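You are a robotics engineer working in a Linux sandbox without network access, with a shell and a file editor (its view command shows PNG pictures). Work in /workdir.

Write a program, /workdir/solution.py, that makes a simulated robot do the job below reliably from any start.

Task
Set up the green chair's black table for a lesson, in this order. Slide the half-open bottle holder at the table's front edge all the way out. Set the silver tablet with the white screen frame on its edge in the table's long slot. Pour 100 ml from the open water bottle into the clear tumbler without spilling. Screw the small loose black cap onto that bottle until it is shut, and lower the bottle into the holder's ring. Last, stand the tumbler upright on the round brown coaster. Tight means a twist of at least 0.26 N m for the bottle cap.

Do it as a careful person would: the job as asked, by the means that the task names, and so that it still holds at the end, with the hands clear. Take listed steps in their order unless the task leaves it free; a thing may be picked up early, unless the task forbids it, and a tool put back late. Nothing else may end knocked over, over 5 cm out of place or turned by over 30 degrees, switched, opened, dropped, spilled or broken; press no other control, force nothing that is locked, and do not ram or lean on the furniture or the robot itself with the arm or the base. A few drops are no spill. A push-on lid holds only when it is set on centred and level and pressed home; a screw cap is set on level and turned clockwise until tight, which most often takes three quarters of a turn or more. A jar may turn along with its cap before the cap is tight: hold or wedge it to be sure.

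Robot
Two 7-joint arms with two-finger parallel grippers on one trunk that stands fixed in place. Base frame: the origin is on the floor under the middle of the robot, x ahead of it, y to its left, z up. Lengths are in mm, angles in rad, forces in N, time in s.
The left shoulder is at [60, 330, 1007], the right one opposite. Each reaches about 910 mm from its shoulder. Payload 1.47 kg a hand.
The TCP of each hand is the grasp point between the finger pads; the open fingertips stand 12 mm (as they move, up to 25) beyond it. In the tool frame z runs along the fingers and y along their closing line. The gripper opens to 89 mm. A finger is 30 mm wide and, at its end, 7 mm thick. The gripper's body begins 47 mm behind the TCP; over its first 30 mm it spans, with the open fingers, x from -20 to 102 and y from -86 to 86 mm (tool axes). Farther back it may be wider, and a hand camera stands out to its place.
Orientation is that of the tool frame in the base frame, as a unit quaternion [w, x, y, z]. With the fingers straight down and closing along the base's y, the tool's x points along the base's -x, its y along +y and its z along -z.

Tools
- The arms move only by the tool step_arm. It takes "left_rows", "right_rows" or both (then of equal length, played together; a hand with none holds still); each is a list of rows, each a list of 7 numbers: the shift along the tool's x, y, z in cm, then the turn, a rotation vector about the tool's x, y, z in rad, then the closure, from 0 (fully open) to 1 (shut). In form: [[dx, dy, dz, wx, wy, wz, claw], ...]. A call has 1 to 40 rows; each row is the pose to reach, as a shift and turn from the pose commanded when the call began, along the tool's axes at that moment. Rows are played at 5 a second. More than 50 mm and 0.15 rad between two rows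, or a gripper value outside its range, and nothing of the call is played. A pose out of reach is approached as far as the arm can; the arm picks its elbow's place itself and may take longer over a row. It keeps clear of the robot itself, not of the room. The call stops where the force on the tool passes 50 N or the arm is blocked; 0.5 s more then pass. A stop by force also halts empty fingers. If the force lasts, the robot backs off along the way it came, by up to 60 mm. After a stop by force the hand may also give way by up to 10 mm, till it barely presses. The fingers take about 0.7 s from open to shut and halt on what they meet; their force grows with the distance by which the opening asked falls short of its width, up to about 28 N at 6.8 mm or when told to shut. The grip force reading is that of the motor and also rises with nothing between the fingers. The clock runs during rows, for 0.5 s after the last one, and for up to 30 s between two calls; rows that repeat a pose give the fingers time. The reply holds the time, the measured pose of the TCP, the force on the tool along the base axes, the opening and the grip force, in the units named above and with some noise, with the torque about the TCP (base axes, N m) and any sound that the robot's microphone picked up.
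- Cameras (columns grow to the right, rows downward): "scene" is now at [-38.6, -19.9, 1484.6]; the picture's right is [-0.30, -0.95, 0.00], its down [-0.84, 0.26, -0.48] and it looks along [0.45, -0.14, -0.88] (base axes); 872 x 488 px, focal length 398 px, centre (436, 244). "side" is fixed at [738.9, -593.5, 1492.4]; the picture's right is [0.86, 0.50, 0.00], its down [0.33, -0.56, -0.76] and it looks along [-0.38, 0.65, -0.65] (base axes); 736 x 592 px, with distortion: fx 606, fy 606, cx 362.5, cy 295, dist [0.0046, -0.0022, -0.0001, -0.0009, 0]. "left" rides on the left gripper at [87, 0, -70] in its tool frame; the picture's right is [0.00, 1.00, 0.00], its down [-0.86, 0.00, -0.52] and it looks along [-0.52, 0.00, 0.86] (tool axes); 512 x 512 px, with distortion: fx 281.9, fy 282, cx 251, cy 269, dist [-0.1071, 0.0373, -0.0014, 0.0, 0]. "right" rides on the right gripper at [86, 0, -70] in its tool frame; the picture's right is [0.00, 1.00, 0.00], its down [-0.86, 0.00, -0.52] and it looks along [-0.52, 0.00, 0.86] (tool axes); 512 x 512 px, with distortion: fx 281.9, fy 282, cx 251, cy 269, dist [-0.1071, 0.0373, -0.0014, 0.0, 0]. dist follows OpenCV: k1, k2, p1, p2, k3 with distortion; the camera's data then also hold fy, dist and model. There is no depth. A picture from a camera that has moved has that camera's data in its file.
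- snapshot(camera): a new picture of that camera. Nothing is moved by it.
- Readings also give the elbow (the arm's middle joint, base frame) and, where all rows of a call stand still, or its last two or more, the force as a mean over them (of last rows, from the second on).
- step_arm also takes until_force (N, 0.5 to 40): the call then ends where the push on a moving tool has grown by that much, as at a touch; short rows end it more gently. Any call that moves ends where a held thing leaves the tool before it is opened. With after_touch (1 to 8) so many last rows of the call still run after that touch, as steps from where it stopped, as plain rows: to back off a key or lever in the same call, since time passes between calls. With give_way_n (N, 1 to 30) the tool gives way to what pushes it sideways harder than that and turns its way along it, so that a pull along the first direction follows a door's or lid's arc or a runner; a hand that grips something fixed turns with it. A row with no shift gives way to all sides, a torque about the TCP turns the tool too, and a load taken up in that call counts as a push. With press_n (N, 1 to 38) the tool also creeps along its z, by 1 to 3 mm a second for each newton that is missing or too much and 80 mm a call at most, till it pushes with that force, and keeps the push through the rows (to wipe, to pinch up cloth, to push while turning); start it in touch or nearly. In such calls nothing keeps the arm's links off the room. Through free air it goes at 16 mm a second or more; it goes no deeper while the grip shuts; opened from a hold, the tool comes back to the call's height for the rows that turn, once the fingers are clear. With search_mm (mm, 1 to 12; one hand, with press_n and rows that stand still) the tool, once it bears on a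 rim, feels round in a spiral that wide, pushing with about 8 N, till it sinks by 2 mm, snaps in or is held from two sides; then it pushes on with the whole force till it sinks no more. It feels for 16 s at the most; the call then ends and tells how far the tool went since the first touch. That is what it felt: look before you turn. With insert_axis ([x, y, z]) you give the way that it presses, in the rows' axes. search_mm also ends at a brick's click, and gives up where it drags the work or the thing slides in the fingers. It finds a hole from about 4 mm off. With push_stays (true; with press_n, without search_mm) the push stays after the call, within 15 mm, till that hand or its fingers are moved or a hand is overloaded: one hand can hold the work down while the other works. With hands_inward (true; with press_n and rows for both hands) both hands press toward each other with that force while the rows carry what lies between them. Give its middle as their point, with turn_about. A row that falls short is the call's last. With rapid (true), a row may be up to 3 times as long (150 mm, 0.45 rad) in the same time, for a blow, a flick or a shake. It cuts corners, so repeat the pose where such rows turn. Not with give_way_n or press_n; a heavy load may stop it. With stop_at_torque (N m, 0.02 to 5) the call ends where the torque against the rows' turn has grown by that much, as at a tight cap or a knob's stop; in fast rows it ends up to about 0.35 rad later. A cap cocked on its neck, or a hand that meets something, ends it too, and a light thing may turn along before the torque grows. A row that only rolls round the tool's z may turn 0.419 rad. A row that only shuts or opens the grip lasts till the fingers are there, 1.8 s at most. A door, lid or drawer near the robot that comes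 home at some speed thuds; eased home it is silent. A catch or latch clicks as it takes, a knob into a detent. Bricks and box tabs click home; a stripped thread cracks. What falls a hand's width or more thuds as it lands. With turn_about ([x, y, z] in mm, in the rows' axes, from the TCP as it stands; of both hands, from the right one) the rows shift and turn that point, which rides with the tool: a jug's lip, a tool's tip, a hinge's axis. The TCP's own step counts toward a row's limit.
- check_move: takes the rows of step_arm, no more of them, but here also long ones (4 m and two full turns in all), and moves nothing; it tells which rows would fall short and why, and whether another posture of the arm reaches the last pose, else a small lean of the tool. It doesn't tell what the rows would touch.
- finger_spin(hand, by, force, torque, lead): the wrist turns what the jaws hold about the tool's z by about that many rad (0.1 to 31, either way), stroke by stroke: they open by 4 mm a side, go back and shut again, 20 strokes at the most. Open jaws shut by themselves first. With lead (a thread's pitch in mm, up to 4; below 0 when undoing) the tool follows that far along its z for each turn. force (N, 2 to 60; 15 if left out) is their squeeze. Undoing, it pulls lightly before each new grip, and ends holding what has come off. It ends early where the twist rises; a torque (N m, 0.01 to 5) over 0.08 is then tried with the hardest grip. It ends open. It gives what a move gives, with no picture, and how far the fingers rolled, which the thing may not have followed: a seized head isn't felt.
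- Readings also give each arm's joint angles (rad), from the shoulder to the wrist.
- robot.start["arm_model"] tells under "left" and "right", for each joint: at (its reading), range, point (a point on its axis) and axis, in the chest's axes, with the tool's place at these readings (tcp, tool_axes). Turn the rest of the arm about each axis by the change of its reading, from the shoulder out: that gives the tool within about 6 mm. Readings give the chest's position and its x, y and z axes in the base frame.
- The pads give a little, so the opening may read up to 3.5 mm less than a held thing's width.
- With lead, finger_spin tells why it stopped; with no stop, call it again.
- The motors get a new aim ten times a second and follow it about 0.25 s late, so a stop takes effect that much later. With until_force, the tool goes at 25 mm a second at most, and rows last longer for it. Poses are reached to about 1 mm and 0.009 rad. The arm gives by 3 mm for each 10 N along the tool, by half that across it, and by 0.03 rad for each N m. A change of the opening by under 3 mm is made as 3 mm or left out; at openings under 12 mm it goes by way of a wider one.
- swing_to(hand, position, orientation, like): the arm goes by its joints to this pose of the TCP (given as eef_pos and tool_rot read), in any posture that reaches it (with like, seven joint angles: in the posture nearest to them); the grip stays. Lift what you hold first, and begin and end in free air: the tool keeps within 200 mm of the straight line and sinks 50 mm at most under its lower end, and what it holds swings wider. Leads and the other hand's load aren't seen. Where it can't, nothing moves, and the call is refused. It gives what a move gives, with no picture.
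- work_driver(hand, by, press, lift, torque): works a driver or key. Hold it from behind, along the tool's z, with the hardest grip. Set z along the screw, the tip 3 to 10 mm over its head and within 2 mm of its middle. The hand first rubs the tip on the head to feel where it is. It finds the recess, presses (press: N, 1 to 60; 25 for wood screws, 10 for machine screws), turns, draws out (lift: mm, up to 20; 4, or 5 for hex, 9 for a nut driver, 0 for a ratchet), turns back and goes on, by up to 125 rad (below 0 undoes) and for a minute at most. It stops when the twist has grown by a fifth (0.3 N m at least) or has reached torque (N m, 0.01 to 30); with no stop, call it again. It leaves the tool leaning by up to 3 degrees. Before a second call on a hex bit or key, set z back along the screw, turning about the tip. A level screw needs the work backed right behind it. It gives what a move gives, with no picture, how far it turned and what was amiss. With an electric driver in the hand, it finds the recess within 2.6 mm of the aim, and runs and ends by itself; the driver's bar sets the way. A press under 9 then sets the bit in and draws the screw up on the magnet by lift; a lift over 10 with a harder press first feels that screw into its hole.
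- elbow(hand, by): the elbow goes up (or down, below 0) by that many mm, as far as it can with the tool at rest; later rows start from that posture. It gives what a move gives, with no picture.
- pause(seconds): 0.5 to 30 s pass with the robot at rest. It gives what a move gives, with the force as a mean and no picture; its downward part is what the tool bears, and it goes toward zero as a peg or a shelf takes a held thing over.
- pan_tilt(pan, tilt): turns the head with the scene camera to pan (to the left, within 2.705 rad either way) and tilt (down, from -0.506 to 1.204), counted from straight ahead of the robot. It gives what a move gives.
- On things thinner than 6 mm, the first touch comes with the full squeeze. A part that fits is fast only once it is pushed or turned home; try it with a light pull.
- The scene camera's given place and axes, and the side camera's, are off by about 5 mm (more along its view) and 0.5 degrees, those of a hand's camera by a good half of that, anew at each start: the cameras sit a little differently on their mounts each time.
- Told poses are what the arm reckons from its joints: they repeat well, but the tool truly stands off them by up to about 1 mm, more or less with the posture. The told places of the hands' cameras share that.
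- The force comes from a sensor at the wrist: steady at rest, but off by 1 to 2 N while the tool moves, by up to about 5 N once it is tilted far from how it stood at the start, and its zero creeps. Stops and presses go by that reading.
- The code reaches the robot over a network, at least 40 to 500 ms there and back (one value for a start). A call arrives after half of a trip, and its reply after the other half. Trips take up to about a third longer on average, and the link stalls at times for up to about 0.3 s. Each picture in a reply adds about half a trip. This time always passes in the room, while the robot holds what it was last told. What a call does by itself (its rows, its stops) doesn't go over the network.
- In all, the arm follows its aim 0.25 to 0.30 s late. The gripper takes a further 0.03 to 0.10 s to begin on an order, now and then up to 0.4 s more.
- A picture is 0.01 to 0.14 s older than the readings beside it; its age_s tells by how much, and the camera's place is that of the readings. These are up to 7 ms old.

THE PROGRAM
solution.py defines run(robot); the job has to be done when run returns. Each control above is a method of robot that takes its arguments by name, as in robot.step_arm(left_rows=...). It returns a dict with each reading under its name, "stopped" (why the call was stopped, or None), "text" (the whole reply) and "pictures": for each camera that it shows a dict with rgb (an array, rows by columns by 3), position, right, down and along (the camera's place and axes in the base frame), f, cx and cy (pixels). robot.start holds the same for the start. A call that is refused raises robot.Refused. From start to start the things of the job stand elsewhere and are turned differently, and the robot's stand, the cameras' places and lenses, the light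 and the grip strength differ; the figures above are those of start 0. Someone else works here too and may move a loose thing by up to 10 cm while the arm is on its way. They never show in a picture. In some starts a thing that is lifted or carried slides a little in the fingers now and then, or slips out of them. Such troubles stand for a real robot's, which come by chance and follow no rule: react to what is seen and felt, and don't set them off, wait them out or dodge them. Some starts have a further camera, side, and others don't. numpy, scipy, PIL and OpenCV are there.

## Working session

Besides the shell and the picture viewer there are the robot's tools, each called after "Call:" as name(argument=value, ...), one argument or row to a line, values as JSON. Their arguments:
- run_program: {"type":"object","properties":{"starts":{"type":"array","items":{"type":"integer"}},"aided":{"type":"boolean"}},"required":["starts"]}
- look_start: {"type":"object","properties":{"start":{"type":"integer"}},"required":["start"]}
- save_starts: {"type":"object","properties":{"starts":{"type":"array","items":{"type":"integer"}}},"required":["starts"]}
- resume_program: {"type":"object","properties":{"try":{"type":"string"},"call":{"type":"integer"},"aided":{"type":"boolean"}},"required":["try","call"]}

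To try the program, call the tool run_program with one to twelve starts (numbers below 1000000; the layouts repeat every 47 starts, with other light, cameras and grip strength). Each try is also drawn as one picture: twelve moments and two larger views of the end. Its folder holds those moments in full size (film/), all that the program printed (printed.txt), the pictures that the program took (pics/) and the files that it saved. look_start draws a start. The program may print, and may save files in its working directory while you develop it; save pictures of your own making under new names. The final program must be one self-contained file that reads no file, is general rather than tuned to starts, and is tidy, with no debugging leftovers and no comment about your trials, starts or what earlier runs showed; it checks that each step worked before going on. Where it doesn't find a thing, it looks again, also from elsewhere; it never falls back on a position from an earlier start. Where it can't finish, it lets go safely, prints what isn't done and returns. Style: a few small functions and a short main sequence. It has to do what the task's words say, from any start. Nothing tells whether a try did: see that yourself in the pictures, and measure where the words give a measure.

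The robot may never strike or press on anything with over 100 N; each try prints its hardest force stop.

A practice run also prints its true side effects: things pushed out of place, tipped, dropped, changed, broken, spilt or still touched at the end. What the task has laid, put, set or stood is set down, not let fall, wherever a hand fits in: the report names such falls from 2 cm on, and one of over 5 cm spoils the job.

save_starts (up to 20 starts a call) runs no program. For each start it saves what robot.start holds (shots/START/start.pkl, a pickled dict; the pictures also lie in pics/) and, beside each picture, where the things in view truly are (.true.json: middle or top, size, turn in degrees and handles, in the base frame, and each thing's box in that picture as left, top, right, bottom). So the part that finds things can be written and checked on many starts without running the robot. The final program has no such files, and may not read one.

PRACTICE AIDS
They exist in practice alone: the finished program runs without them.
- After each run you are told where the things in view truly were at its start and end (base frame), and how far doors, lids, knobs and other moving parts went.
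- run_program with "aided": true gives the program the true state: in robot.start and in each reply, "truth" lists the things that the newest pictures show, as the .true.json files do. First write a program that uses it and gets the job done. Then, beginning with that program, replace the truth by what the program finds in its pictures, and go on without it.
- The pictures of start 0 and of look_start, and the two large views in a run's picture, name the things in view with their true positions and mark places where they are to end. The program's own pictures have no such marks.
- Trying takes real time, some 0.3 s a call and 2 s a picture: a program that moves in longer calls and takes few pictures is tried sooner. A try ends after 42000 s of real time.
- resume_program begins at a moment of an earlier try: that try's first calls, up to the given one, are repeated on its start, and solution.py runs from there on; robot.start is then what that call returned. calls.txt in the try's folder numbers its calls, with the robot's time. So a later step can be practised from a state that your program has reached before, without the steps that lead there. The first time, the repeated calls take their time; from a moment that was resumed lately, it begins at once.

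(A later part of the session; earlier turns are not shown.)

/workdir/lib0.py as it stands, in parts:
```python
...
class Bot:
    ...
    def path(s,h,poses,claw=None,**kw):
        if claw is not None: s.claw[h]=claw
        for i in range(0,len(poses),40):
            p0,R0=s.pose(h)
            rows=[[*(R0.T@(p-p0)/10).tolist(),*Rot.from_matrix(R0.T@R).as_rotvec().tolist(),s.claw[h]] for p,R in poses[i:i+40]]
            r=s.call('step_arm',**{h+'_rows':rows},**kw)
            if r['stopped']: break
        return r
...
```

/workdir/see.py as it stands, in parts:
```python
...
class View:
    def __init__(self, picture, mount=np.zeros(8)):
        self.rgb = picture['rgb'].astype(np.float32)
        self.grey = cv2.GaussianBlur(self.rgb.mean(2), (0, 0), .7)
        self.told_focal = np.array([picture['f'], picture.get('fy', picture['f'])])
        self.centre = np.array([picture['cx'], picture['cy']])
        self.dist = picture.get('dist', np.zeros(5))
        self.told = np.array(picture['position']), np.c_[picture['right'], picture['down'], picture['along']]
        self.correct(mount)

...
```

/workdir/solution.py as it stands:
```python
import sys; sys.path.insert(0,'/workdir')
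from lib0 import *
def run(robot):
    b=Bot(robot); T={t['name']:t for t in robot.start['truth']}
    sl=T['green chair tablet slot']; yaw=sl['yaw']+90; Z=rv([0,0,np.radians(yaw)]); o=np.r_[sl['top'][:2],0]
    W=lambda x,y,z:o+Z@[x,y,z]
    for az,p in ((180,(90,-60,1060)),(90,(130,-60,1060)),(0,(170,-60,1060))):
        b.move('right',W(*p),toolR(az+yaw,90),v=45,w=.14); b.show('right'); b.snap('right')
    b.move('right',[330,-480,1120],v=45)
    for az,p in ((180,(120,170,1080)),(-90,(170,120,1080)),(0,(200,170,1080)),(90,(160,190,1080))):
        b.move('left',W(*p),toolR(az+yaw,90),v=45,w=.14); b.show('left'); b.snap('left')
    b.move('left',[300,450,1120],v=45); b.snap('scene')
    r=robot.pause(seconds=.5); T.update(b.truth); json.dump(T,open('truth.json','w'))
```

View /workdir/v/a.png

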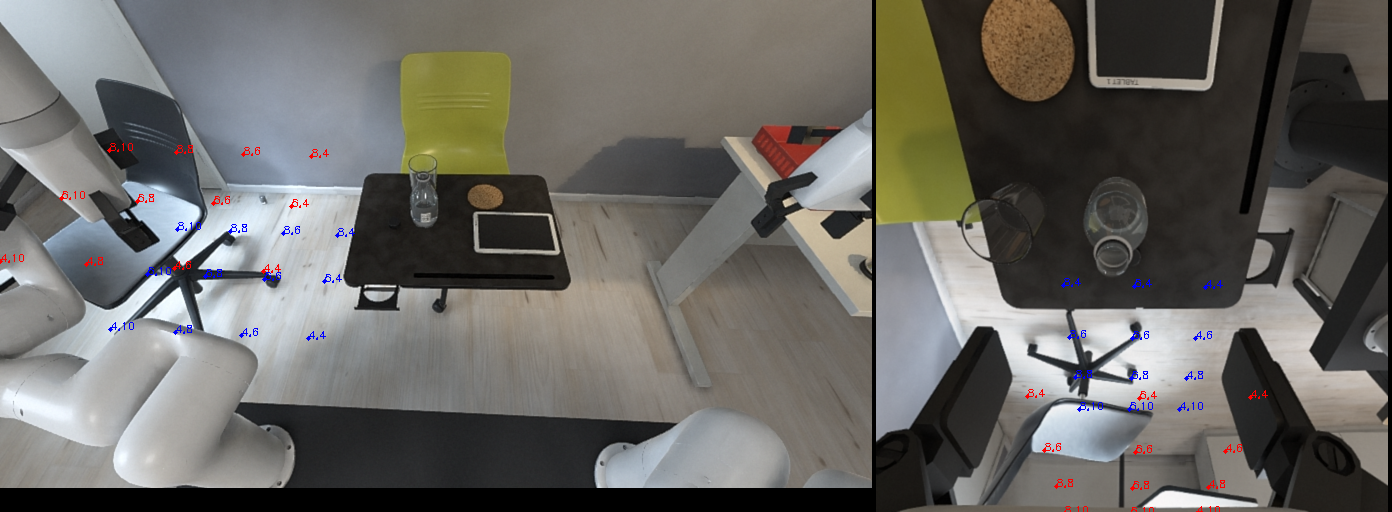

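```bash
cd /workdir; mkdir -p src; cat > src/a_geometry.py <<'E'
"""Sets up the chair's table for a lesson: holder out, tablet in its slot, 100 ml poured, bottle shut and
stowed, tumbler on its coaster.

Lengths are in mm and angles in degrees. A place is (x, y, turn) in the base frame; a pose is (position, axes).
The table's own frame lies in the middle of its slot, with x away from the robot and y along the slot.
"""
import itertools

import cv2
import numpy as np
from scipy.optimize import least_squares
from scipy.spatial.transform import Rotation

UP = np.array([0., 0., 1.])
TOP = 770.  # height of the table top
HIGH = TOP + 290  # an empty hand travels freely at this height
SLOT_DEPTH = 13
RING_Y, RING_OUT, RING_FLOOR = 250., -75., TOP - 60  # the holder's ring in the table's frame
TABLET_WIDTH, TABLET_LENGTH = 137.6, 212.8
BOTTLE_HEIGHT, SHUT_HEIGHT, MOUTH_RADIUS = 174, 178, 13
TUMBLER_HEIGHT = 92
TIPS = 24  # how far the shut fingertips stand beyond the TCP
PORTION = 100.  # ml
TWIST = .38  # N m


class Failure(Exception):
    """A step did not work out as it should."""


def require(condition, complaint):
    if not condition:
        raise Failure(complaint)


# ---------------------------------------------------------------- geometry

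def turn(vector):
    return cv2.Rodrigues(np.radians(np.asarray(vector, float)))[0]


def turn_of(axes):
    return np.degrees(Rotation.from_matrix(axes).as_rotvec())


def yaw(angle):
    return turn(UP * angle)


def heading(azimuth):
    return yaw(azimuth)[:, 0]


def spot(place, z):
    return np.array([place[0], place[1], z], float)


def apart(place, other):
    return np.hypot(place[0] - other[0], place[1] - other[1])


def hand_axes(azimuth, pitch, roll=0):
    """The fingers point along the azimuth, that far below level. At roll 0 the camera is on top."""
    return yaw(azimuth) @ turn([0, pitch, 0]) @ np.array([[0., 0, 1], [0, -1, 0], [1, 0, 0]]) @ yaw(roll)


def between(first, last, fractions=np.linspace(0, 1, 9)):
    swing = turn_of(first[1].T @ last[1])
    return [(first[0] + (last[0] - first[0]) * part, first[1] @ turn(swing * part)) for part in fractions]


def outline(half_x, half_y, corner, z, centre=(0, 0), spacing=3.):
    """Points and outward normals along a level rectangle with round corners."""
    angle = np.linspace(0, 2 * np.pi, 4 * int(corner / spacing * 1.6 + 1), endpoint=False)
    angle += angle[1] / 2
    inner = np.array([half_x, half_y]) - corner
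    normals = [np.c_[np.cos(angle), np.sin(angle)]]
    points = [np.sign(normals[0]) * inner + corner * normals[0]]
    for normal in np.array([[1., 0], [-1, 0], [0, 1], [0, -1]]):
        length = abs(normal[::-1]) @ inner
        along = np.arange(spacing / 2 - length, length, spacing)[:, None] * normal[::-1]
        points.append(normal * [half_x, half_y] + along)
        normals.append(normal + 0 * along)
    points, normals = np.vstack(points) + centre, np.vstack(normals)
    return np.c_[points, np.full(len(points), z)], np.c_[normals, np.zeros(len(points))]


def circle(radius, z, spacing=1.):
    return outline(radius, radius, radius, z, spacing=spacing)


def placed(shape, place):
    """An outline at a place, which may go on with a rise and two tilts."""
    rise, *tilts = place[3:] if len(place) > 3 else (0, 0, 0)
    axes = yaw(place[2]) @ turn([*tilts, 0])
    return (shape[0] - TOP * UP) @ axes.T + spot(place, TOP + rise), shape[1] @ axes.T


def hand_points(opening):
    """Points that fill the hand, in the tool frame: fingers, links, body, plug, camera and wrist."""
    half = opening / 2
    boxes = [((-15, 15), (half, half + 12), (-30, 20)), ((-15, 15), (half, half + 42), (-80, -45)),
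             ((-24, 24), (0, 62), (-75, -47)), ((-37, 37), (0, 65), (-150, -75)), ((-55, -35), (0, 20), (-120, -82)),
             ((37, 112), (0, 22), (-98, -66)), ((-42, 42), (0, 42), (-290, -150))]
    points = np.array([point for box in boxes for point in itertools.product(*(np.linspace(*side, 4) for side in box))])
    return np.vstack([points, points * [1, -1, 1]])


SHAPES = {
    'table': [outline(202.1, 274.8, 28.4, TOP, (174.7, 65.4), 6), outline(7.3, 169, 3, TOP, spacing=4)],
    'tablet': [outline(61, 96.5, 1, TOP + 9.8), outline(TABLET_WIDTH / 2, TABLET_LENGTH / 2, 8, TOP + 9.8)],
    'ring': [circle(38, TOP - 8)],
    'bottle': [circle(17.3, TOP + 158), circle(14, TOP + 158), circle(MOUTH_RADIUS, TOP + 173)],
    'tumbler': [circle(38.7, TOP + 91)],
    'cap': [circle(16.2, TOP + 15)],
    'coaster': [circle(50.7, TOP + 5.5)]}
BRIGHT_OUTSIDE = {'table': (1, 1), 'tablet': (1, -1)}  # for each outline, the side that is the brighter one
BULK = {'bottle': [(36, 115), (28, 135), (19, SHUT_HEIGHT)], 'tumbler': [(40, TUMBLER_HEIGHT)],
        'cap': [(17, 16)], 'coaster': [(51, 6)]}  # upright cylinders: radius, height


E
cat > src/b_vision.py <<'E'
# ---------------------------------------------------------------- vision

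class View:
    """A picture, with its camera's place and focal length corrected by the errors of the mount."""

    def __init__(self, camera, picture, mount):
        self.camera, self.picture = camera, picture
        self.grey = cv2.GaussianBlur(picture['rgb'].astype(np.float32).mean(2), (0, 0), .7)
        self.correct(mount)

    def correct(self, mount):
        told = self.picture
        axes = np.c_[told['right'], told['down'], told['along']]
        self.position, self.axes = told['position'] + axes @ mount[:3], axes @ turn(mount[3:6])
        self.focal = np.array([told['f'], told.get('fy', told['f'])]) * (1 + mount[6] / 100)
        self.bloom = mount[7]

    def project(self, points):
        local = (points - self.position) @ self.axes
        depth = np.maximum(local[..., 2], 1e-3)
        x, y = np.clip(local[..., 0] / depth, -2, 2), np.clip(local[..., 1] / depth, -2, 2)
        k1, k2, p1, p2, k3 = self.picture.get('dist', np.zeros(5))
        r2 = x * x + y * y
        gain = 1 + r2 * (k1 + r2 * (k2 + r2 * k3))
        bent = np.stack([x * gain + 2 * p1 * x * y + p2 * (r2 + 2 * x * x),
                         y * gain + 2 * p2 * x * y + p1 * (r2 + 2 * y * y)], -1)
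        return bent * self.focal + [self.picture['cx'], self.picture['cy']]

    def read(self, pixels):
        return cv2.remap(self.grey, pixels.astype(np.float32), None, cv2.INTER_CUBIC, borderValue=np.nan)

    def edges(self, points, normals, sign, reach):
        """The strongest step in brightness across an outline near each of its points: found, where, which way."""
        pixels = self.project(points)
        along = self.project(points + np.cross(UP, normals)) - pixels
        across = np.c_[-along[:, 1], along[:, 0]] / (np.linalg.norm(along, axis=1)[:, None] + 1e-9)
        across *= np.sign(((self.project(points + normals) - pixels) * across).sum(1))[:, None]
        offsets = np.arange(-reach - 1, reach + 1.01, .25)
        profile = self.read(pixels[:, None] + offsets[:, None] * across[:, None])
        step = np.nan_to_num(sign * (profile[:, 6:] - profile[:, :-6]))
        best = step.argmax(1)
        near = abs(np.arange(step.shape[1]) - best[:, None]) < 7
        weight = np.maximum(step - .6 * step.max(1, keepdims=True), 0) * near
        shift = weight @ offsets[3:-3] / (weight.sum(1) + 1e-9)
        found = (step.max(1) > 6) & (best > 0) & (best < step.shape[1] - 1) & ~np.isnan(profile).any(1)
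        return found, pixels + shift[:, None] * across, across


def match(view, shape, centre, span, cell, turns):
    """How well the picture's edges run along a level outline, for each turn and each place on a grid."""
    size = int(np.linalg.norm(shape[0][:, :2], axis=1).max() / cell) + 3
    steps = int(span / cell)
    offsets = np.arange(-steps - size, steps + size + 1) * cell
    x, y = np.meshgrid(centre[0] + offsets, centre[1] + offsets, indexing='ij')
    flat = view.read(view.project(np.dstack([x, y, 0 * x + shape[0][0, 2]])))
    gx, gy = np.gradient(cv2.GaussianBlur(flat, (0, 0), .6))
    power = gx * gx + gy * gy
    if not np.isnan(power).all():
        power += 3 * np.nanmedian(power) + .1
    fields = [np.nan_to_num(field / power) for field in (gx * gx - gy * gy, 2 * gx * gy)]
    scores = np.zeros((len(turns), 2 * steps + 1, 2 * steps + 1))
    for score, angle in zip(scores, turns):
        points, normals = placed(shape, (0, 0, angle))
        nx, ny = normals.T[:2]
        for field, weights in zip(fields, (nx * nx - ny * ny, 2 * nx * ny)):
            template = np.zeros((2 * size + 1, 2 * size + 1), np.float32)
            np.add.at(template, tuple(np.round(points[:, :2] / cell).astype(int).T + size), weights / len(weights))
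            score += cv2.matchTemplate(field, template, cv2.TM_CCORR)
    return scores


def search(views, shapes, centre, span, cell, turns=(0,)):
    """The place at which the outlines fit the views best, and how well they fit there, from 0 to 1."""
    scores = np.mean([match(view, shape, centre, span, cell, turns) for view in views for shape in shapes], 0)
    which, *peak = np.unravel_index(scores.argmax(), scores.shape)
    plane = cv2.GaussianBlur(scores[which], (0, 0), 1)
    grid = np.indices(plane.shape)
    weight = np.maximum(plane - .8 * plane[tuple(peak)], 1e-9) * (np.hypot(grid[0] - peak[0], grid[1] - peak[1]) < 3.5)
    middle = (grid * weight).sum((1, 2)) / weight.sum()
    return np.r_[centre[:2] + (middle - len(plane) // 2) * cell, turns[which]], scores.max()


def refine(views, places, mounts=()):
    """Moves the table or the tablet, and the cameras' mounts if given, until the outlines lie on the edges seen."""
    loose = {'table': [50, 50, 20, .01, .01, .01], 'tablet': [50, 50, 20, .5, .3, 1]}
    start = np.concatenate([np.r_[place[:3], 0, 0, 0] for place in places.values()] + [mounts[name] for name in mounts])
    spread = np.concatenate([loose[name] for name in places] + [[3, 3, 3, .3, .3, .3, .7, .3]] * len(mounts))

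    def unpack(state):
        count = 6 * len(places)
        return dict(zip(places, state[:count].reshape(-1, 6))), dict(zip(mounts, state[count:].reshape(-1, 8)))

    def outlines(state):
        new_places, new_mounts = unpack(state)
        for view in views:
            if mounts:
                view.correct(new_mounts[view.camera])
            for name, place in new_places.items():
                for shape, sign in zip(SHAPES[name], BRIGHT_OUTSIDE[name]):
                    points, normals = placed(shape, place)
                    if shape is SHAPES['table'][0]:  # a side that faces the camera shows its lower edge
                        points[((view.position - points) * normals).sum(1) > 0, 2] -= 16.6
                    yield view, points, normals, sign

    def errors(state):
        misses = np.concatenate([((view.project(points) - pixels) * across).sum(1)[found] + sign * view.bloom
                                 for (view, points, _, sign), (found, pixels, across) in zip(outlines(state), seen)])
        damped = np.sign(misses) * reach / 5 * np.sqrt(np.log1p((5 * misses / reach) ** 2))
        return np.r_[damped, .7 * (state - start) / spread]

    state = start
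    for reach in (8, 4, 2, 1.5):
        seen = [view.edges(points, normals, sign, reach) for view, points, normals, sign in outlines(state)]
        state = least_squares(errors, state, x_scale='jac', max_nfev=5).x
    return unpack(state)


def water_in(view, tumbler):
    """The ml in the tumbler, from the height of the light band that the water makes on its near wall."""
    def radius(height):
        return 32.2 + .06 * height

    heights = np.arange(2, 72, .25)
    towards = view.position - spot(tumbler, 0)
    angles = np.arctan2(towards[1], towards[0]) + np.radians(np.linspace(-40, 40, 41))
    wall = np.dstack([tumbler[0] + np.outer(radius(heights), np.cos(angles)),
                      tumbler[1] + np.outer(radius(heights), np.sin(angles)), TOP + heights[:, None] + 0 * angles])
    grey = np.nan_to_num(view.read(view.project(wall)))
    step, heights = np.median(grey[8:] - grey[:-8], 1), heights[4:-4]
    floor = np.argmax(step * (heights < 18))
    level = floor + np.argmin(step[floor:])
    if step[floor] < 5 or step[level] > -.15 * step[floor]:
        return 0.
    return np.pi * (radius(heights[floor:level]) ** 2).sum() * .25 / 1000


E
cat > src/c_arm.py <<'E'
# ---------------------------------------------------------------- arms

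class Arm:
    """One arm: its last readings, its kinematics and its moves."""

    def __init__(self, robot, name):
        self.robot, self.name = robot, name
        self.claw, self.load, self.origin, self.way_out = 0., None, None, np.zeros(3)
        model, chest = robot.start['arm_model'][name], np.array(robot.start['chest position'])
        self.zero, (self.lowest, self.highest) = np.array(model['at']), np.array(model['range']).T
        self.pivots, self.hinges = np.array(model['point']) + chest, np.array(model['axis'])
        self.tool = np.array(model['tcp']) + chest, np.array(model['tool_axes']).T
        self.note(robot.start)

    def note(self, reply):
        self.position, quaternion, self.joints, self.width, self.force = (
            np.array(reply[f'{self.name}_{key}']) for key in ('eef_pos', 'tool_rot', 'joint angles', 'width', 'ft_force'))
        self.axes = Rotation.from_quat(np.roll(quaternion, -1)).as_matrix()
        self.pose = self.position, self.axes

    def call(self, control, **arguments):
        reply = getattr(self.robot, control)(**arguments)
        self.note(reply)
        return reply

    def forward(self, joints):
        """The tool's pose at these joint angles, and how each joint moves it."""
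        axes, shift, pivots, hinges = np.eye(3), np.zeros(3), [], []
        for pivot, hinge, angle in zip(self.pivots, self.hinges, joints - self.zero):
            pivots.append(axes @ pivot + shift)
            hinges.append(axes @ hinge)
            axes = axes @ cv2.Rodrigues(hinge * angle)[0]
            shift = pivots[-1] - axes @ pivot
        position = axes @ self.tool[0] + shift
        return position, axes @ self.tool[1], np.c_[np.cross(hinges, position - np.array(pivots)) / 300, hinges].T

    def inverse(self, pose, joints):
        """Joint angles for a pose, with the elbow kept up and the joints off their limits, or None."""
        for step in range(70):
            position, axes, jacobian = self.forward(joints)
            error = np.r_[(pose[0] - position) / 300, cv2.Rodrigues(pose[1] @ axes.T)[0].ravel()]
            if step > 12 and np.linalg.norm(error) < .005:
                return joints
            solver = jacobian.T @ np.linalg.inv(jacobian @ jacobian.T + 1e-3 * np.eye(6))
            wish = -.2 * joints * (np.arange(7) == 2) * (step < 40)
            change = solver @ (error - jacobian @ wish) + wish
            joints = np.clip(joints + change / max(1, abs(change).max() / .3), self.lowest + [.1, .1, .1, .5, .1, .1, .1],
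                             self.highest - .1)
        return None

    def posture(self, poses):
        """Joint angles for the first pose from which the arm can go on through all the others, or None."""
        best, most = None, 0
        reach = poses[0][0] - 250 * poses[0][1][:, 2] - self.pivots[1]
        for wrist, roll in itertools.product((0, 1.5, -1.5), (-1.7, 1.7)):
            track = [np.array([np.arctan2(reach[1], reach[0]), .2, 0, 1.6, wrist, 1.3, roll])]
            for pose in poses:
                if track[-1] is not None:
                    track.append(self.inverse(pose, track[-1]))
            if track[-1] is not None:
                room = np.minimum(track[1:] - self.lowest, self.highest - track[1:]).min() + .1 * track[1][5]
                if room > most:
                    best, most = track[1], room
        return best

    def follow(self, poses, **options):
        """Goes through the poses at five a second. Returns why the arm stopped early, or None."""
        for first in range(0, len(poses), 40):
            rows = [[*(position - self.position) @ self.axes / 10, *np.radians(turn_of(self.axes.T @ axes)), self.claw]
                    for position, axes in poses[first:first + 40]]
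            stopped = self.call('step_arm', **{f'{self.name}_rows': np.array(rows).tolist()}, **options)['stopped']
            if stopped:
                return stopped
        return None

    def move(self, position, axes=None, speed=130):
        """Goes straight to a pose, easing in and out."""
        axes = self.axes if axes is None else axes
        length = max(np.linalg.norm(position - self.position), 5.5 * np.linalg.norm(turn_of(self.axes.T @ axes)))
        count = int(np.ceil(5 * length / speed)) + 1
        stopped = self.follow(between(self.pose, (position, axes), np.sin(np.arange(1, count + 1) / count * np.pi / 2) ** 2))
        require(not stopped, f'the {self.name} arm was stopped: {stopped}')
        require(np.linalg.norm(position - self.position) < 8, f'the {self.name} arm fell short')

    def feel(self, shift, force, speed=15):
        """Shifts slowly until the push on the hand has grown by the force. Returns whether it did."""
        count = int(np.ceil(5 * np.linalg.norm(shift) / speed))
        poses = between(self.pose, (self.position + shift, self.axes), np.arange(1, count + 1) / count)
        return bool(self.follow(poses, until_force=force))

    def grip(self, opening):
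        self.claw = float(np.clip(1 - opening / 89, 0, 1))
        self.follow([self.pose] * 2)

    def withdraw(self):
        """Backs away from the last thing touched and rises above the table."""
        if self.way_out.any():
            self.move(self.position + self.way_out, speed=70)
        self.way_out = np.zeros(3)
        if self.position[2] < HIGH - 20:
            self.move(spot(self.position, HIGH))

    def travel(self, poses):
        """Takes the empty hand over the table to above the first pose, in a posture that suits them all."""
        above = spot(poses[0][0], max(HIGH, poses[0][0][2])), poses[0][1]
        joints = self.posture([above, *poses])
        require(joints is not None, f'the {self.name} arm has no posture for the move')
        self.withdraw()
        try:
            self.call('swing_to', hand=self.name, position=above[0].tolist(), like=joints.tolist(),
                      orientation=np.roll(Rotation.from_matrix(above[1]).as_quat(), 1).tolist())
        except self.robot.Refused:
            self.move(*above)

    def park(self):
        side = np.sign(self.pivots[1][1])
        place = np.array([330, 480 * side, HIGH + 40])
        if np.linalg.norm(self.position - place) > 20:
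            self.travel([(place, hand_axes(-60 * side, 90))])

    def take(self, name, place, widths):
        """Shuts the fingers on a thing and notes its bulk in the tool frame."""
        self.grip(0)
        if not widths[0] < self.width < widths[1]:
            self.grip(89)
            raise Failure(f'the {name} is not between the fingers')
        rims = [circle(radius, z, 20)[0] for radius, height in BULK.get(name, [(1, 0)]) for z in (TOP, TOP + height)]
        self.load, self.origin = (name, (np.vstack(rims) + spot(place, 0) - self.position) @ self.axes), self.pose
        self.held_width = self.width

    def holds(self):
        return self.load is not None and abs(self.width - self.held_width) < 5

    def release(self, opening=89):
        self.load = None
        self.grip(opening)


E
cat > src/d_scene.py <<'E'
# ---------------------------------------------------------------- what the robot knows of the scene

class Scene:
    """The two arms, the cameras' mounts and the last seen place of each thing."""

    def __init__(self, robot):
        self.robot, self.left, self.right = robot, Arm(robot, 'left'), Arm(robot, 'right')
        self.mounts = {camera: np.zeros(8) for camera in ('left', 'right', 'scene')}
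        self.places = {}
        self.tablet_edge = None  # the upper edge, once the tablet stands in the slot: middle, in the table's frame

    def look(self, *cameras):
        return [View(camera, self.robot.snapshot(camera=camera)['pictures'][camera], self.mounts[camera])
                for camera in cameras]

    def on_table(self, x, y, height=0):
        table = self.places['table']
        return spot(table, TOP) + yaw(table[2]) @ [x, y, height]

    def in_table(self, points):
        table = self.places['table']
        return (points - spot(table, TOP)) @ yaw(table[2])

    def hand_axes(self, azimuth, pitch, roll=0):
        return hand_axes(self.places['table'][2] + azimuth, pitch, roll)

    def overlook(self, arm, stand, target, azimuth):
        """Puts a hand high over the table, as near to the stand as it easily gets, pointing at the target."""
        position = self.on_table(*stand, HIGH + 20 - TOP)
        reach = position[:2] - arm.pivots[1][:2]
        position[:2] -= reach * max(0, 1 - 500 / np.linalg.norm(reach))
        towards = self.on_table(*target) - position
        lean = np.cross(-UP, towards) / np.linalg.norm(towards)
        arm.travel([(position, turn(np.degrees(lean)) @ self.hand_axes(azimuth, 90))])

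    def tour(self, shift=0):
        """Four views of the table from the left hand."""
        views = []
        for stand, azimuth in (((110, 150), 170), ((170, 90), -90), ((220, 170), 0), ((150, 230), 80)):
            self.overlook(self.left, np.add(stand, shift), (190, 140), azimuth)
            views += self.look('left')
        return views

    def recognise(self, name, views, centre, span, least):
        """Notes the place of a thing if the views show it within the span."""
        if name in BRIGHT_OUTSIDE:
            turns = np.arange(-45, 46, 3.) if span > 30 else self.places[name][2] + np.arange(-3., 4, 1.5)
            place, score = search(views, SHAPES[name], centre, span, 4 if span > 30 else 2, turns)
            if score > least:
                self.places[name] = refine(views, {name: place})[0][name][:3]
        else:
            place, score = search(views, SHAPES[name], centre, span, 1.5)
            if score > least:
                self.places[name] = search(views, SHAPES[name], place, 5, .6)[0]
        return score > least

    def confirm(self, name, views, span=12):
        """Whether the views show a thing about where it was; its place is brought up to date."""
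        return name in self.places and self.recognise(name, views, self.places[name], span, .3)

    def find(self, name, views=()):
        """Looks for a thing all over the table: in the views given, then from more and more sides."""
        for shift in (None, 0, (60, -70), (-40, 70)):
            views = views if shift is None else self.tour(shift)
            if views and self.recognise(name, views, self.on_table(175, 65), 330, .4):
                return
        raise Failure(f'the {name} is not to be seen')

    def locate(self, *names):
        """Brings the places of the table and of these things up to date, and leaves the left hand watching."""
        self.overlook(self.left, (150, 230), (190, 140), 80)
        views = self.look('left')
        require(self.confirm('table', views + self.look('scene'), 30), 'the table is not to be seen')
        for name in names:
            if not self.confirm(name, views):
                self.find(name)

    def obstacles(self, ignore):
        """Upright cylinders (x, y, radius, top) that hold all that stands on the table."""
        cylinders = [(*self.places[name][:2], radius, TOP + height) for name in BULK
                     if name in self.places and name not in ignore for radius, height in BULK[name]]
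        if self.tablet_edge is not None:
            x, y, height = self.tablet_edge
            cylinders += [(*self.on_table(x * part, y + along)[:2], 10, TOP + height * part)
                          for part in (.4, .7, 1) for along in np.linspace(-100, 100, 11)]
        return np.array(cylinders).reshape(-1, 4)

    def clearance(self, poses, points, ignore=()):
        """The least gap between points that ride with the tool and the things on the table."""
        cloud = np.vstack([position + points @ axes.T for position, axes in poses])
        x, y, radius, top = self.obstacles(ignore).T[:, :, None]
        return np.maximum(np.hypot(cloud[:, 0] - x, cloud[:, 1] - y) - radius, cloud[:, 2] - top).min(initial=100)

    def choose(self, arm, options):
        """Of (gap, poses, ...) in order of liking, the first that is roomy, or else the roomiest, within reach."""
        for option in sorted(options, key=lambda option: -min(option[0], 22)):
            poses = option[1]
            if option[0] > 2 and arm.posture([(spot(poses[0][0], HIGH), poses[0][1]), *poses]) is not None:
                return option[1:]
        raise Failure(f'the {arm.name} hand finds no room')

    def approach(self, arm, name, poses, cameras):
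        """Goes through the poses, which end at a thing, making sure on the way that it has not been moved."""
        planned = self.places[name]
        for position, axes in poses:
            if not self.confirm(name, self.look(*cameras)):
                self.places.pop(name)
                raise Failure(f'the {name} is no longer where it was')
            shift = spot(self.places[name] - planned, 0)
            arm.move(position + shift, axes, speed=110 if position is poses[0][0] else 50)
            arm.way_out = poses[0][0] + shift - arm.position

    def carry(self, arm, position, axes):
        """Carries the load to a pose, no higher than the things in the way ask for."""
        name, load = arm.load
        points = np.vstack([hand_points(arm.width), load])
        for z in max(arm.position[2], position[2]) + np.arange(0, 181, 20):
            level = (spot(arm.position, z), arm.axes), (spot(position, z), axes)
            if self.clearance(between(*level), points, [name]) > 8:
                break
        for pose in (*level, (position, axes)):
            if np.linalg.norm(pose[0] - arm.position) > 2 or pose is level[1]:
                arm.move(*pose, speed=70)
                require(arm.holds(), f'the {name} slipped out')

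    def let_go(self):
        """Puts back what the hands hold and takes them clear."""
        for arm in (self.left, self.right):
            try:
                if arm.holds() and np.linalg.norm(arm.position - arm.origin[0]) > 10:
                    arm.move(arm.position, arm.origin[1], speed=70)
                    self.carry(arm, arm.origin[0] + 20 * UP, arm.origin[1])
                    arm.feel(-30 * UP, 2.5)
                if arm.load is not None:
                    arm.release()
                arm.withdraw()
                arm.park()
            except (Failure, self.robot.Refused) as trouble:
                print(f'Could not clear the {arm.name} hand: {trouble}')


E
cat > src/e_steps.py <<'E'
# ---------------------------------------------------------------- the steps

def survey(scene):
    """Finds the table, measures the cameras' mounts on its edges and the tablet's, and finds the loose things."""
    views = scene.look('scene', 'left', 'right')
    for pan, tilt in ((0, .95), (.6, .95), (-.6, .95), (0, .6), None):
        if scene.recognise('table', views, np.array([420, 0]), 450, .45):
            break
    require('table' in scene.places, 'the table is not to be seen')
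    scene.left.park()
    for stand, azimuth in (((50, -110), 160), ((130, -10), 80), ((190, -120), 0)):
        scene.overlook(scene.right, stand, (140, -60), azimuth)
        views += scene.look('right')
    scene.right.park()
    scene.find('tablet', views)
    tour = scene.tour()
    views += tour + scene.look('scene')
    places, scene.mounts = refine(views, {name: scene.places[name] for name in ('table', 'tablet')}, scene.mounts)
    scene.places = {name: place[:3] for name, place in places.items()}
    for view in views:
        view.correct(scene.mounts[view.camera])
    for name in ('bottle', 'tumbler', 'cap'):
        scene.find(name, tour)
    scene.find('coaster', [view for view in views if view.camera != 'left'])


def ring_in_table(scene, views):
    require(scene.confirm('table', views, 30), 'the table is not to be seen')
    require(scene.recognise('ring', views, scene.on_table(RING_OUT + 25, RING_Y), 45, .2), 'the ring is not to be seen')
    return scene.in_table(spot(scene.places['ring'], TOP))


def slide_holder_out(scene):
    """Hooks the shut fingers into the ring and draws the holder to its stop."""
    arm, axes = scene.right, scene.hand_axes(90, 90)
    scene.left.park()
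    arm.travel([(scene.on_table(x, RING_Y, -2), axes) for x in (RING_OUT + 20, RING_OUT - 30)])
    arm.grip(0)
    arm.move(scene.on_table(RING_OUT + 20, RING_Y, 190))
    ring = ring_in_table(scene, scene.look('right'))
    arm.move(scene.on_table(ring[0] - 17, RING_Y, 40))
    require(not arm.feel(-42 * UP, 6, 25), 'the fingers missed the ring')
    arm.move(scene.on_table(RING_OUT - 20, RING_Y, -2), speed=30)
    arm.feel(scene.on_table(RING_OUT - 36, RING_Y, -2) - arm.position, 4.5, 10)
    arm.move(arm.position + 8 * heading(scene.places['table'][2]), speed=30)
    arm.move(scene.on_table(RING_OUT + 20, RING_Y, 190) * [1, 1, 1] * [0, 0, 1] + arm.position * [1, 1, 0])
    require(ring_in_table(scene, scene.look('right'))[0] < RING_OUT + 2.5, 'the holder is not all the way out')
    arm.park()


def steady_table(scene):
    """Presses the left hand's fingers on a free spot, as the chair swivels under the least sideways push."""
    arm, options = scene.left, []
    for x, y, azimuth in itertools.product((30, 90), (270, 310, 220), (-140, 80, -90, 170)):
        poses = [(scene.on_table(x, y, TIPS + height), scene.hand_axes(azimuth, 90)) for height in (120, 60, 0)]
        options.append((scene.clearance(poses, hand_points(0)), poses))
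    poses, = scene.choose(arm, options)
    arm.travel(poses)
    arm.grip(0)
    arm.move(poses[-1][0] + 15 * UP)
    require(arm.feel(-25 * UP, 3), 'the left hand did not meet the table')
    arm.follow([arm.pose] * 4, press_n=11, push_stays=True)


def drag_tablet(scene, shift):
    """Slides the tablet by the shut fingertips on its dark screen."""
    arm, tablet = scene.right, scene.places['tablet']
    poses = [(spot(tablet, TOP + TIPS + height), scene.hand_axes(0, 90)) for height in (150, 70, 25)]
    scene.approach(arm, 'tablet', poses, ['right'])
    require(arm.feel(-25 * UP, 3), 'the right hand did not meet the tablet')
    count = int(np.linalg.norm(shift) / 4) + 1
    arm.follow(between(arm.pose, (arm.position + shift, arm.axes), np.r_[0, 0, 0, np.linspace(0, 1, count + 1)]), press_n=8)
    arm.way_out = np.zeros(3)
    arm.move(arm.position + 140 * UP)
    scene.places['tablet'] = scene.places['tablet'] + shift


def overhang_tablet(scene):
    """Slides the tablet clear of the coaster, then until one end stands out over the table's right edge."""
    arm, steadied = scene.right, False
    if 'tablet' not in scene.places:
        scene.find('tablet')
    arm.travel([(spot(scene.places['tablet'], TOP + TIPS), scene.hand_axes(0, 90))])
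    arm.grip(0)
    for _ in range(6):
        views = scene.look('right', 'scene')
        require(scene.confirm('table', views, 30), 'the table is not to be seen')
        require(scene.recognise('tablet', views, scene.places['tablet'], 130, .4), 'the tablet is not to be seen')
        scene.confirm('coaster', views, 30)
        tablet, coaster = (scene.in_table(spot(scene.places[name], TOP)) for name in ('tablet', 'coaster'))
        overlap = tablet[0] + TABLET_WIDTH / 2 + 52 - coaster[0]
        if 0 < overlap < 60 and abs(coaster[1] - tablet[1]) < 150:
            shift = [-overlap - 5, 0, 0]
        elif abs(tablet[1] + 166) > 5:
            shift = [0, -166 - tablet[1], 0]
        else:
            scene.left.withdraw()
            return
        if not steadied:
            steady_table(scene)
            steadied = True
        drag_tablet(scene, yaw(scene.places['table'][2]) @ shift)
    raise Failure('the tablet does not slide')


def lower_into_slot(scene, arm, y, axes):
    """Lowers the upright tablet until it bears on the slot's floor, feeling to either side if it meets the rim."""
    seated = TABLET_WIDTH / 2 - SLOT_DEPTH
    for x in (0, 3, -3, 6, -6):
        arm.move(scene.on_table(x, y, seated + SLOT_DEPTH + 14), axes, speed=60)
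        arm.feel(-(SLOT_DEPTH + 14) * UP, 6, 10)
        require(arm.holds(), 'the tablet slipped out')
        if arm.position[2] < TOP + seated + 5:
            return
        arm.move(arm.position + 14 * UP, speed=40)
    raise Failure('the tablet does not go into the slot')


def stand_tablet(scene):
    """Pinches the tablet's free end and stands it in the slot on the long edge that has no buttons."""
    overhang_tablet(scene)
    arm, inset = scene.right, TABLET_LENGTH / 2 - 21
    scene.locate('tablet')
    tablet = scene.places['tablet']
    along = heading(tablet[2] + 90)
    pinch = spot(tablet, TOP + 5) - inset * along
    flat, upright = hand_axes(tablet[2] + 100, 0, 90), scene.hand_axes(90, 8)
    poses = [(pinch - back * along, flat) for back in (90, 45, 0)]
    above_slot = scene.on_table(0, -45 - inset, TABLET_WIDTH / 2 + 25)
    arm.travel([*poses, (above_slot, upright)])
    arm.grip(44)
    scene.approach(arm, 'tablet', poses, ['left', 'scene'])
    arm.take('tablet', tablet, (4, 12))
    arm.move(arm.position + 25 * UP, speed=40)
    arm.move(spot(arm.position, above_slot[2]) + 30 * along, upright, speed=110)
    require(arm.holds(), 'the tablet slipped out')
    require(scene.confirm('table', scene.look('left', 'scene'), 30), 'the table is not to be seen')
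    arm.move(above_slot, speed=70)
    lower_into_slot(scene, arm, -45 - inset, upright)
    arm.release(16)
    arm.grip(89)
    arm.way_out = -70 * heading(scene.places['table'][2] + 90)
    arm.withdraw()
    scene.places.pop('tablet')
    scene.tablet_edge = 0, -45, TABLET_WIDTH - SLOT_DEPTH
    scene.look('left', 'right', 'scene')


GRIP_HEIGHT = 60  # where the right hand holds the bottle


def tilted(tumbler, upright, direction, angle):
    """The pose that tips the bottle towards the direction, with its lip over the tumbler once water may run."""
    sine, cosine, neck = np.sin(np.radians(angle)), np.cos(np.radians(angle)), BOTTLE_HEIGHT - GRIP_HEIGHT
    back = max(104, neck * sine + MOUTH_RADIUS * cosine + 14)
    lip = TOP + TUMBLER_HEIGHT + np.interp(angle, [60, 70, 80, 90], [36, 22, 14, 12])
    z = max(TOP + 94, lip - neck * cosine + MOUTH_RADIUS * sine)
    return spot(tumbler, z) - back * heading(direction), turn(angle * heading(direction + 90)) @ upright


def take_bottle(scene):
    """Grips the bottle from the side, along the roomiest way."""
    arm, options = scene.right, []
    scene.locate('bottle', 'tumbler')
    bottle = scene.places['bottle']
    for azimuth in (90, 80, 100, 70, 110, 60, 120, 50, 130, 40):
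        axes = scene.hand_axes(azimuth, 8)
        poses = [(spot(bottle, TOP + GRIP_HEIGHT) - back * axes[:, 2], axes) for back in (95, 45, 0)]
        swept = [*poses, (poses[0][0] + 60 * UP, axes)]
        options.append((scene.clearance(swept, hand_points(86), ['bottle']), poses))
    poses, = scene.choose(arm, options)
    arm.travel(poses)
    arm.grip(86)
    scene.approach(arm, 'bottle', poses, ['left'])
    arm.take('bottle', scene.places['bottle'], (56, 72))


def plan_pour(scene):
    """The right hand's upright axes and the direction to tip in, with the points that it sweeps."""
    arm, tumbler, options = scene.right, scene.places['tumbler'], []
    hand, bottle = hand_points(arm.width), arm.load[1]
    for aside, azimuth in itertools.product((-90, -45, 0), (80, 65, 95, 50, 110, 35, 125, 20)):
        upright = yaw(scene.places['table'][2] + azimuth - np.degrees(np.arctan2(arm.axes[1, 2], arm.axes[0, 2]))) @ arm.axes
        direction = scene.places['table'][2] + azimuth + aside
        poses = [tilted(tumbler, upright, direction, angle) for angle in (0, 25, 50, 75, 100)]
        gap = min(scene.clearance(poses, hand, ['bottle']), scene.clearance(poses, bottle, ['bottle', 'tumbler']) + 14)
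        options.append((gap, poses, direction))
    poses, direction = scene.choose(arm, options)
    return poses[0][1], direction, np.vstack([position + np.vstack([hand, bottle]) @ axes.T for position, axes in poses])


def watch_tumbler(scene, swept):
    """Brings the left camera close to the tumbler, looking down at its near wall past the bottle."""
    arm, tumbler, options = scene.left, scene.places['tumbler'], []
    hand = hand_points(89)
    for azimuth in (-80, -65, -95, -50, -110, -35, -125, -20, -140, 0):
        axes = scene.hand_axes(azimuth, 8)
        pose = spot(tumbler, TOP + 78) - 120 * heading(scene.places['table'][2] + azimuth), axes
        cloud = pose[0] + hand[::3] @ axes.T
        gap = np.linalg.norm(cloud[:, None] - swept[::7], axis=2).min() - 25
        options.append((min(gap, scene.clearance([pose], hand, ['bottle'])), [pose]))
    poses, = scene.choose(arm, options)
    arm.travel(poses)
    arm.grip(89)
    return poses[0]


def meter_out(scene, upright, direction):
    """Tips the bottle by ever smaller steps until the left camera sees the portion in the tumbler."""
    arm, tumbler = scene.right, scene.places['tumbler']

    def tip(angles):
        stopped = arm.follow([tilted(tumbler, upright, direction, angle) for angle in angles])
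        require(not stopped and arm.holds(), 'the bottle met something or slipped')

    angle, poured = 50., 0.
    tip(np.linspace(0, angle, 12))
    while True:
        before, poured = poured, water_in(scene.look('left')[0], tumbler)
        if poured > PORTION - 4 or angle > 108:
            break
        angle += np.clip((PORTION - poured - .5 * max(poured - before, 0)) / 25, 0, 2)
        tip([angle] * 3)
    tip(np.r_[np.arange(angle - 4, 0, -5), 0])
    require(poured > PORTION - 4, 'the portion was not reached')


def pour(scene):
    """Pours the portion and sets the bottle down on a free spot, where the right hand keeps it."""
    arm = scene.right
    take_bottle(scene)
    arm.move(arm.position + 30 * UP, speed=30)
    require(arm.holds(), 'the bottle slipped out')
    scene.locate('tumbler')
    upright, direction, swept = plan_pour(scene)
    scene.carry(arm, *tilted(scene.places['tumbler'], upright, direction, 0))
    watch = watch_tumbler(scene, swept)
    scene.left.move(*watch)
    require(scene.confirm('tumbler', scene.look('left')), 'the tumbler is no longer where it was')
    meter_out(scene, upright, direction)
    scene.look('left')
    scene.left.withdraw()
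    set_bottle_down(scene)


def set_bottle_down(scene):
    """Stands the bottle where the left hand has room both for it and for the cap."""
    arm, options = scene.right, []
    points = np.vstack([hand_points(89), arm.load[1]])
    for x, y, azimuth in itertools.product((150, 120, 180, 210), (70, 30, 110, -10, -50), (85, 100, 70)):
        axes = yaw(scene.places['table'][2] + azimuth - np.degrees(np.arctan2(arm.axes[1, 2], arm.axes[0, 2]))) @ arm.axes
        position = scene.on_table(x, y, GRIP_HEIGHT)
        gap = scene.clearance([(position, axes), (position - 90 * axes[:, 2], axes)], points, ['bottle'])
        gap = min(gap, apart(position, scene.places['cap']) - 125)
        if apart(position, scene.left.pivots[1]) < 620:
            options.append((gap, [(position, axes)]))
    ((position, axes),), = scene.choose(arm, options)
    scene.carry(arm, position + 22 * UP, axes)
    require(arm.feel(-34 * UP, 2.5, 10), 'the bottle did not meet the table')
    arm.origin, arm.way_out = arm.pose, -95 * axes[:, 2]
    scene.places['bottle'] = spot(arm.position, 0)


def take_cap(scene):
    """Grips the cap from two sides in turn, which centres it between the left fingers."""
    arm, cap, options = scene.left, scene.places['cap'], []
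    for azimuth in (-60, -90, -30, -120, 0, -150):
        poses = [(spot(cap, TOP + height), scene.hand_axes(azimuth, 90)) for height in (130, 70, 26)]
        turned = between(poses[-1], (poses[-1][0], scene.hand_axes(azimuth + 90, 90)))
        options.append((scene.clearance(poses + turned, hand_points(50), ['cap']), poses + turned[-1:]))
    poses, = scene.choose(arm, options)
    arm.travel(poses)
    arm.grip(50)
    scene.approach(arm, 'cap', poses[:-1], ['left'])
    arm.grip(0)
    arm.grip(50)
    arm.move(arm.position, poses[-1][1], speed=180)
    arm.take('cap', arm.position, (28, 35))


def screw_cap_on(scene):
    """Sets the cap on the neck and turns it tight while the right hand holds the bottle on the table."""
    arm = scene.left
    if not scene.right.holds():
        take_bottle(scene)
    scene.locate('bottle', 'cap')
    views = []
    for azimuth in (-120, 60):
        arm.travel([(spot(scene.places['bottle'], TOP + 240), scene.hand_axes(azimuth, 90))])
        arm.move(spot(scene.places['bottle'], TOP + 240))
        views += scene.look('left')
    require(scene.confirm('bottle', views), 'the neck is not to be seen')
    take_cap(scene)
    scene.look('left')
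    on_neck = spot(scene.places['bottle'], TOP + BOTTLE_HEIGHT + arm.position[2] - TOP)
    arm.move(spot(arm.position, on_neck[2] + 20))
    arm.move(on_neck + 20 * UP, scene.hand_axes(0, 90))
    require(arm.holds(), 'the cap slipped out')
    scene.look('left')
    arm.move(on_neck + 5 * UP, speed=30)
    arm.feel(-20 * UP, 3, 8)
    arm.follow([arm.pose] * 3, press_n=6, search_mm=3)
    arm.load, arm.way_out = None, np.zeros(3)
    for _ in range(3):
        reply = arm.call('finger_spin', hand='left', by=14, force=20, torque=TWIST, lead=3)
        arm.claw = 1 - arm.width / 89
        if reply['stopped']:
            break
    require('torque asked' in (reply['stopped'] or ''), 'the cap does not get tight')
    scene.look('left')
    scene.places.pop('cap')


def stow_bottle(scene):
    """Carries the shut bottle by its cap and lowers it into the holder's ring."""
    arm, bottle = scene.left, scene.places['bottle']
    arm.move(spot(bottle, TOP + SHUT_HEIGHT + 4), speed=40)
    arm.take('bottle', bottle, (28, 38))
    scene.right.release()
    scene.right.withdraw()
    arm.move(arm.position + 25 * UP, speed=40)
    require(arm.holds(), 'the bottle slipped out')
    axes = scene.hand_axes(0, 90)
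    scene.carry(arm, scene.on_table(RING_OUT, RING_Y, arm.position[2] - TOP), axes)
    require(scene.confirm('table', scene.look('left', 'scene'), 30), 'the table is not to be seen')
    arm.move(scene.on_table(RING_OUT, RING_Y, SHUT_HEIGHT + 4), axes, speed=40)
    arm.feel(-(TOP - RING_FLOOR + 8) * UP, 2.5, 20)
    require(arm.position[2] < RING_FLOOR + SHUT_HEIGHT + 16, 'the bottle does not go into the ring')
    arm.release(62)
    scene.places['bottle'] = spot(arm.position, 0)
    arm.withdraw()


def serve_tumbler(scene):
    """Takes the tumbler just under its rim and stands it on the coaster."""
    arm, options = scene.right, []
    scene.locate('tumbler', 'coaster')
    scene.left.park()
    tumbler, coaster, height = scene.places['tumbler'], scene.places['coaster'], TUMBLER_HEIGHT - 14
    for pitch, azimuth in itertools.product((45, 65, 85), (45, 60, 30, 80, 15, 100)):
        axes = scene.hand_axes(azimuth, pitch)
        poses = [(spot(tumbler, TOP + height) - back * axes[:, 2], axes) for back in (130, 65, 0)]
        poses.append((spot(coaster, TOP + height + 6), scene.hand_axes(min(azimuth, 30), pitch)))
        options.append((scene.clearance(poses, hand_points(89), ['tumbler']), poses))
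    poses, = scene.choose(arm, options)
    arm.travel(poses)
    arm.grip(89)
    scene.approach(arm, 'tumbler', poses[:-1], ['right'])
    arm.take('tumbler', scene.places['tumbler'], (72, 83))
    arm.move(arm.position + 24 * UP, speed=30)
    require(arm.holds(), 'the tumbler slipped out')
    scene.carry(arm, poses[-1][0] + 18 * UP, poses[-1][1])
    require(scene.confirm('coaster', scene.look('right', 'scene')), 'the coaster is no longer where it was')
    arm.move(spot(scene.places['coaster'], arm.position[2]), speed=30)
    require(arm.feel(-30 * UP, 3, 10), 'the tumbler did not meet the coaster')
    arm.release()
    scene.places['tumbler'] = spot(arm.position, 0)
    arm.move(arm.position - 120 * arm.axes[:, 2], speed=50)
    arm.way_out = np.zeros(3)
    require(scene.confirm('tumbler', scene.look('right'), 20), 'the tumbler is not on the coaster')
    arm.park()


STEPS = [('find the things', survey), ('slide the holder out', slide_holder_out),
         ('stand the tablet in the slot', stand_tablet), ('pour the water', pour),
         ('screw the cap on', screw_cap_on), ('lower the bottle into the ring', stow_bottle),
         ('stand the tumbler on the coaster', serve_tumbler)]


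def attempt(scene, title, step):
    """Tries a step a few times, clearing the hands after each miss."""
    for _ in range(4):
        try:
            step(scene)
            return True
        except (Failure, scene.robot.Refused) as trouble:
            print(f'Could not {title}: {trouble}.')
            scene.let_go()
    return False


def run(robot):
    scene = Scene(robot)
    for index, (title, step) in enumerate(STEPS):
        if not attempt(scene, title, step):
            print('Not done:', '; '.join(title for title, _ in STEPS[index:]))
            return
    print('The table is set up.')
E
cat > dev_tail.py <<'E'


# ================= DEV ONLY =================
import pickle, json, traceback, time, sys
np.set_printoptions(suppress=True, linewidth=200, precision=1)
CFG = __CFG__
def log(*a):
    with open('log.txt', 'a') as f: print(*a, file=f)
NM = {'bottle': 'water bottle', 'cap': 'bottle cap', 'tumbler': 'tumbler', 'coaster': 'coaster', 'tablet': 'tablet', 'table': 'green chair tablet slot', 'ring': 'green chair bottle holder ring'}
class Spy:
    def __init__(s, robot):
        s.r = robot; s.Refused = robot.Refused; s.start = dict(robot.start); s.n = CFG.get('n', 0); s.T = {}; s.pics = []
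        if 'arm_model' not in s.start:
            s.start.update(robot.pause(seconds=.5)); s.n += 1
            s.start['arm_model'] = pickle.load(open(CFG['state'], 'rb'))['model']
    def __getattr__(s, name):
        def f(**kw):
            try: r = getattr(s.r, name)(**kw)
            except s.Refused as e: log(f'#{s.n} REFUSED {name}', str(e)[:200]); s.n += 1; raise
            s.n += 1
            for t in r.get('truth', []): s.T[t['name']] = t
            if name == 'snapshot':
                s.pics.append((s.n, kw['camera'], dict(s.T))); return r
            h = kw.get('hand') or ('left' if 'left_rows' in kw else 'right'); who = sys._getframe(2).f_code.co_name; fr = sys._getframe(2)
            while fr.f_code.co_name in ('follow', 'call'): fr = fr.f_back
            o = {k: v for k, v in kw.items() if k in ('until_force', 'press_n', 'search_mm', 'by')}
            extra = [l for l in r['text'].split('\n') if not l.startswith(('left_', 'right_', 'chest', 'head', 'time', 'stopped', 'truth'))] if 'search_mm' in kw or name == 'finger_spin' else ''
            log(f"#{s.n} {r['time']:.0f}s {fr.f_back.f_code.co_name}/{fr.f_code.co_name} {h[0]}", r[h + '_eef_pos'], 'F', r[h + '_ft_force'], 'w', r[h + '_width'], 'q', np.array(r[h + '_joint angles']), o or '', extra, (r['stopped'] or '')[:110])
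            return r
        return f
_rec = Scene.recognise
_search = search
def search(*a, **k):
    r = _search(*a, **k); search.scores.append(r[1]); return r
def recognise(s, name, views, centre, span, least):
    search.scores = []; ok = _rec(s, name, views, centre, span, least); t = s.robot.T.get(NM[name]); e = ''
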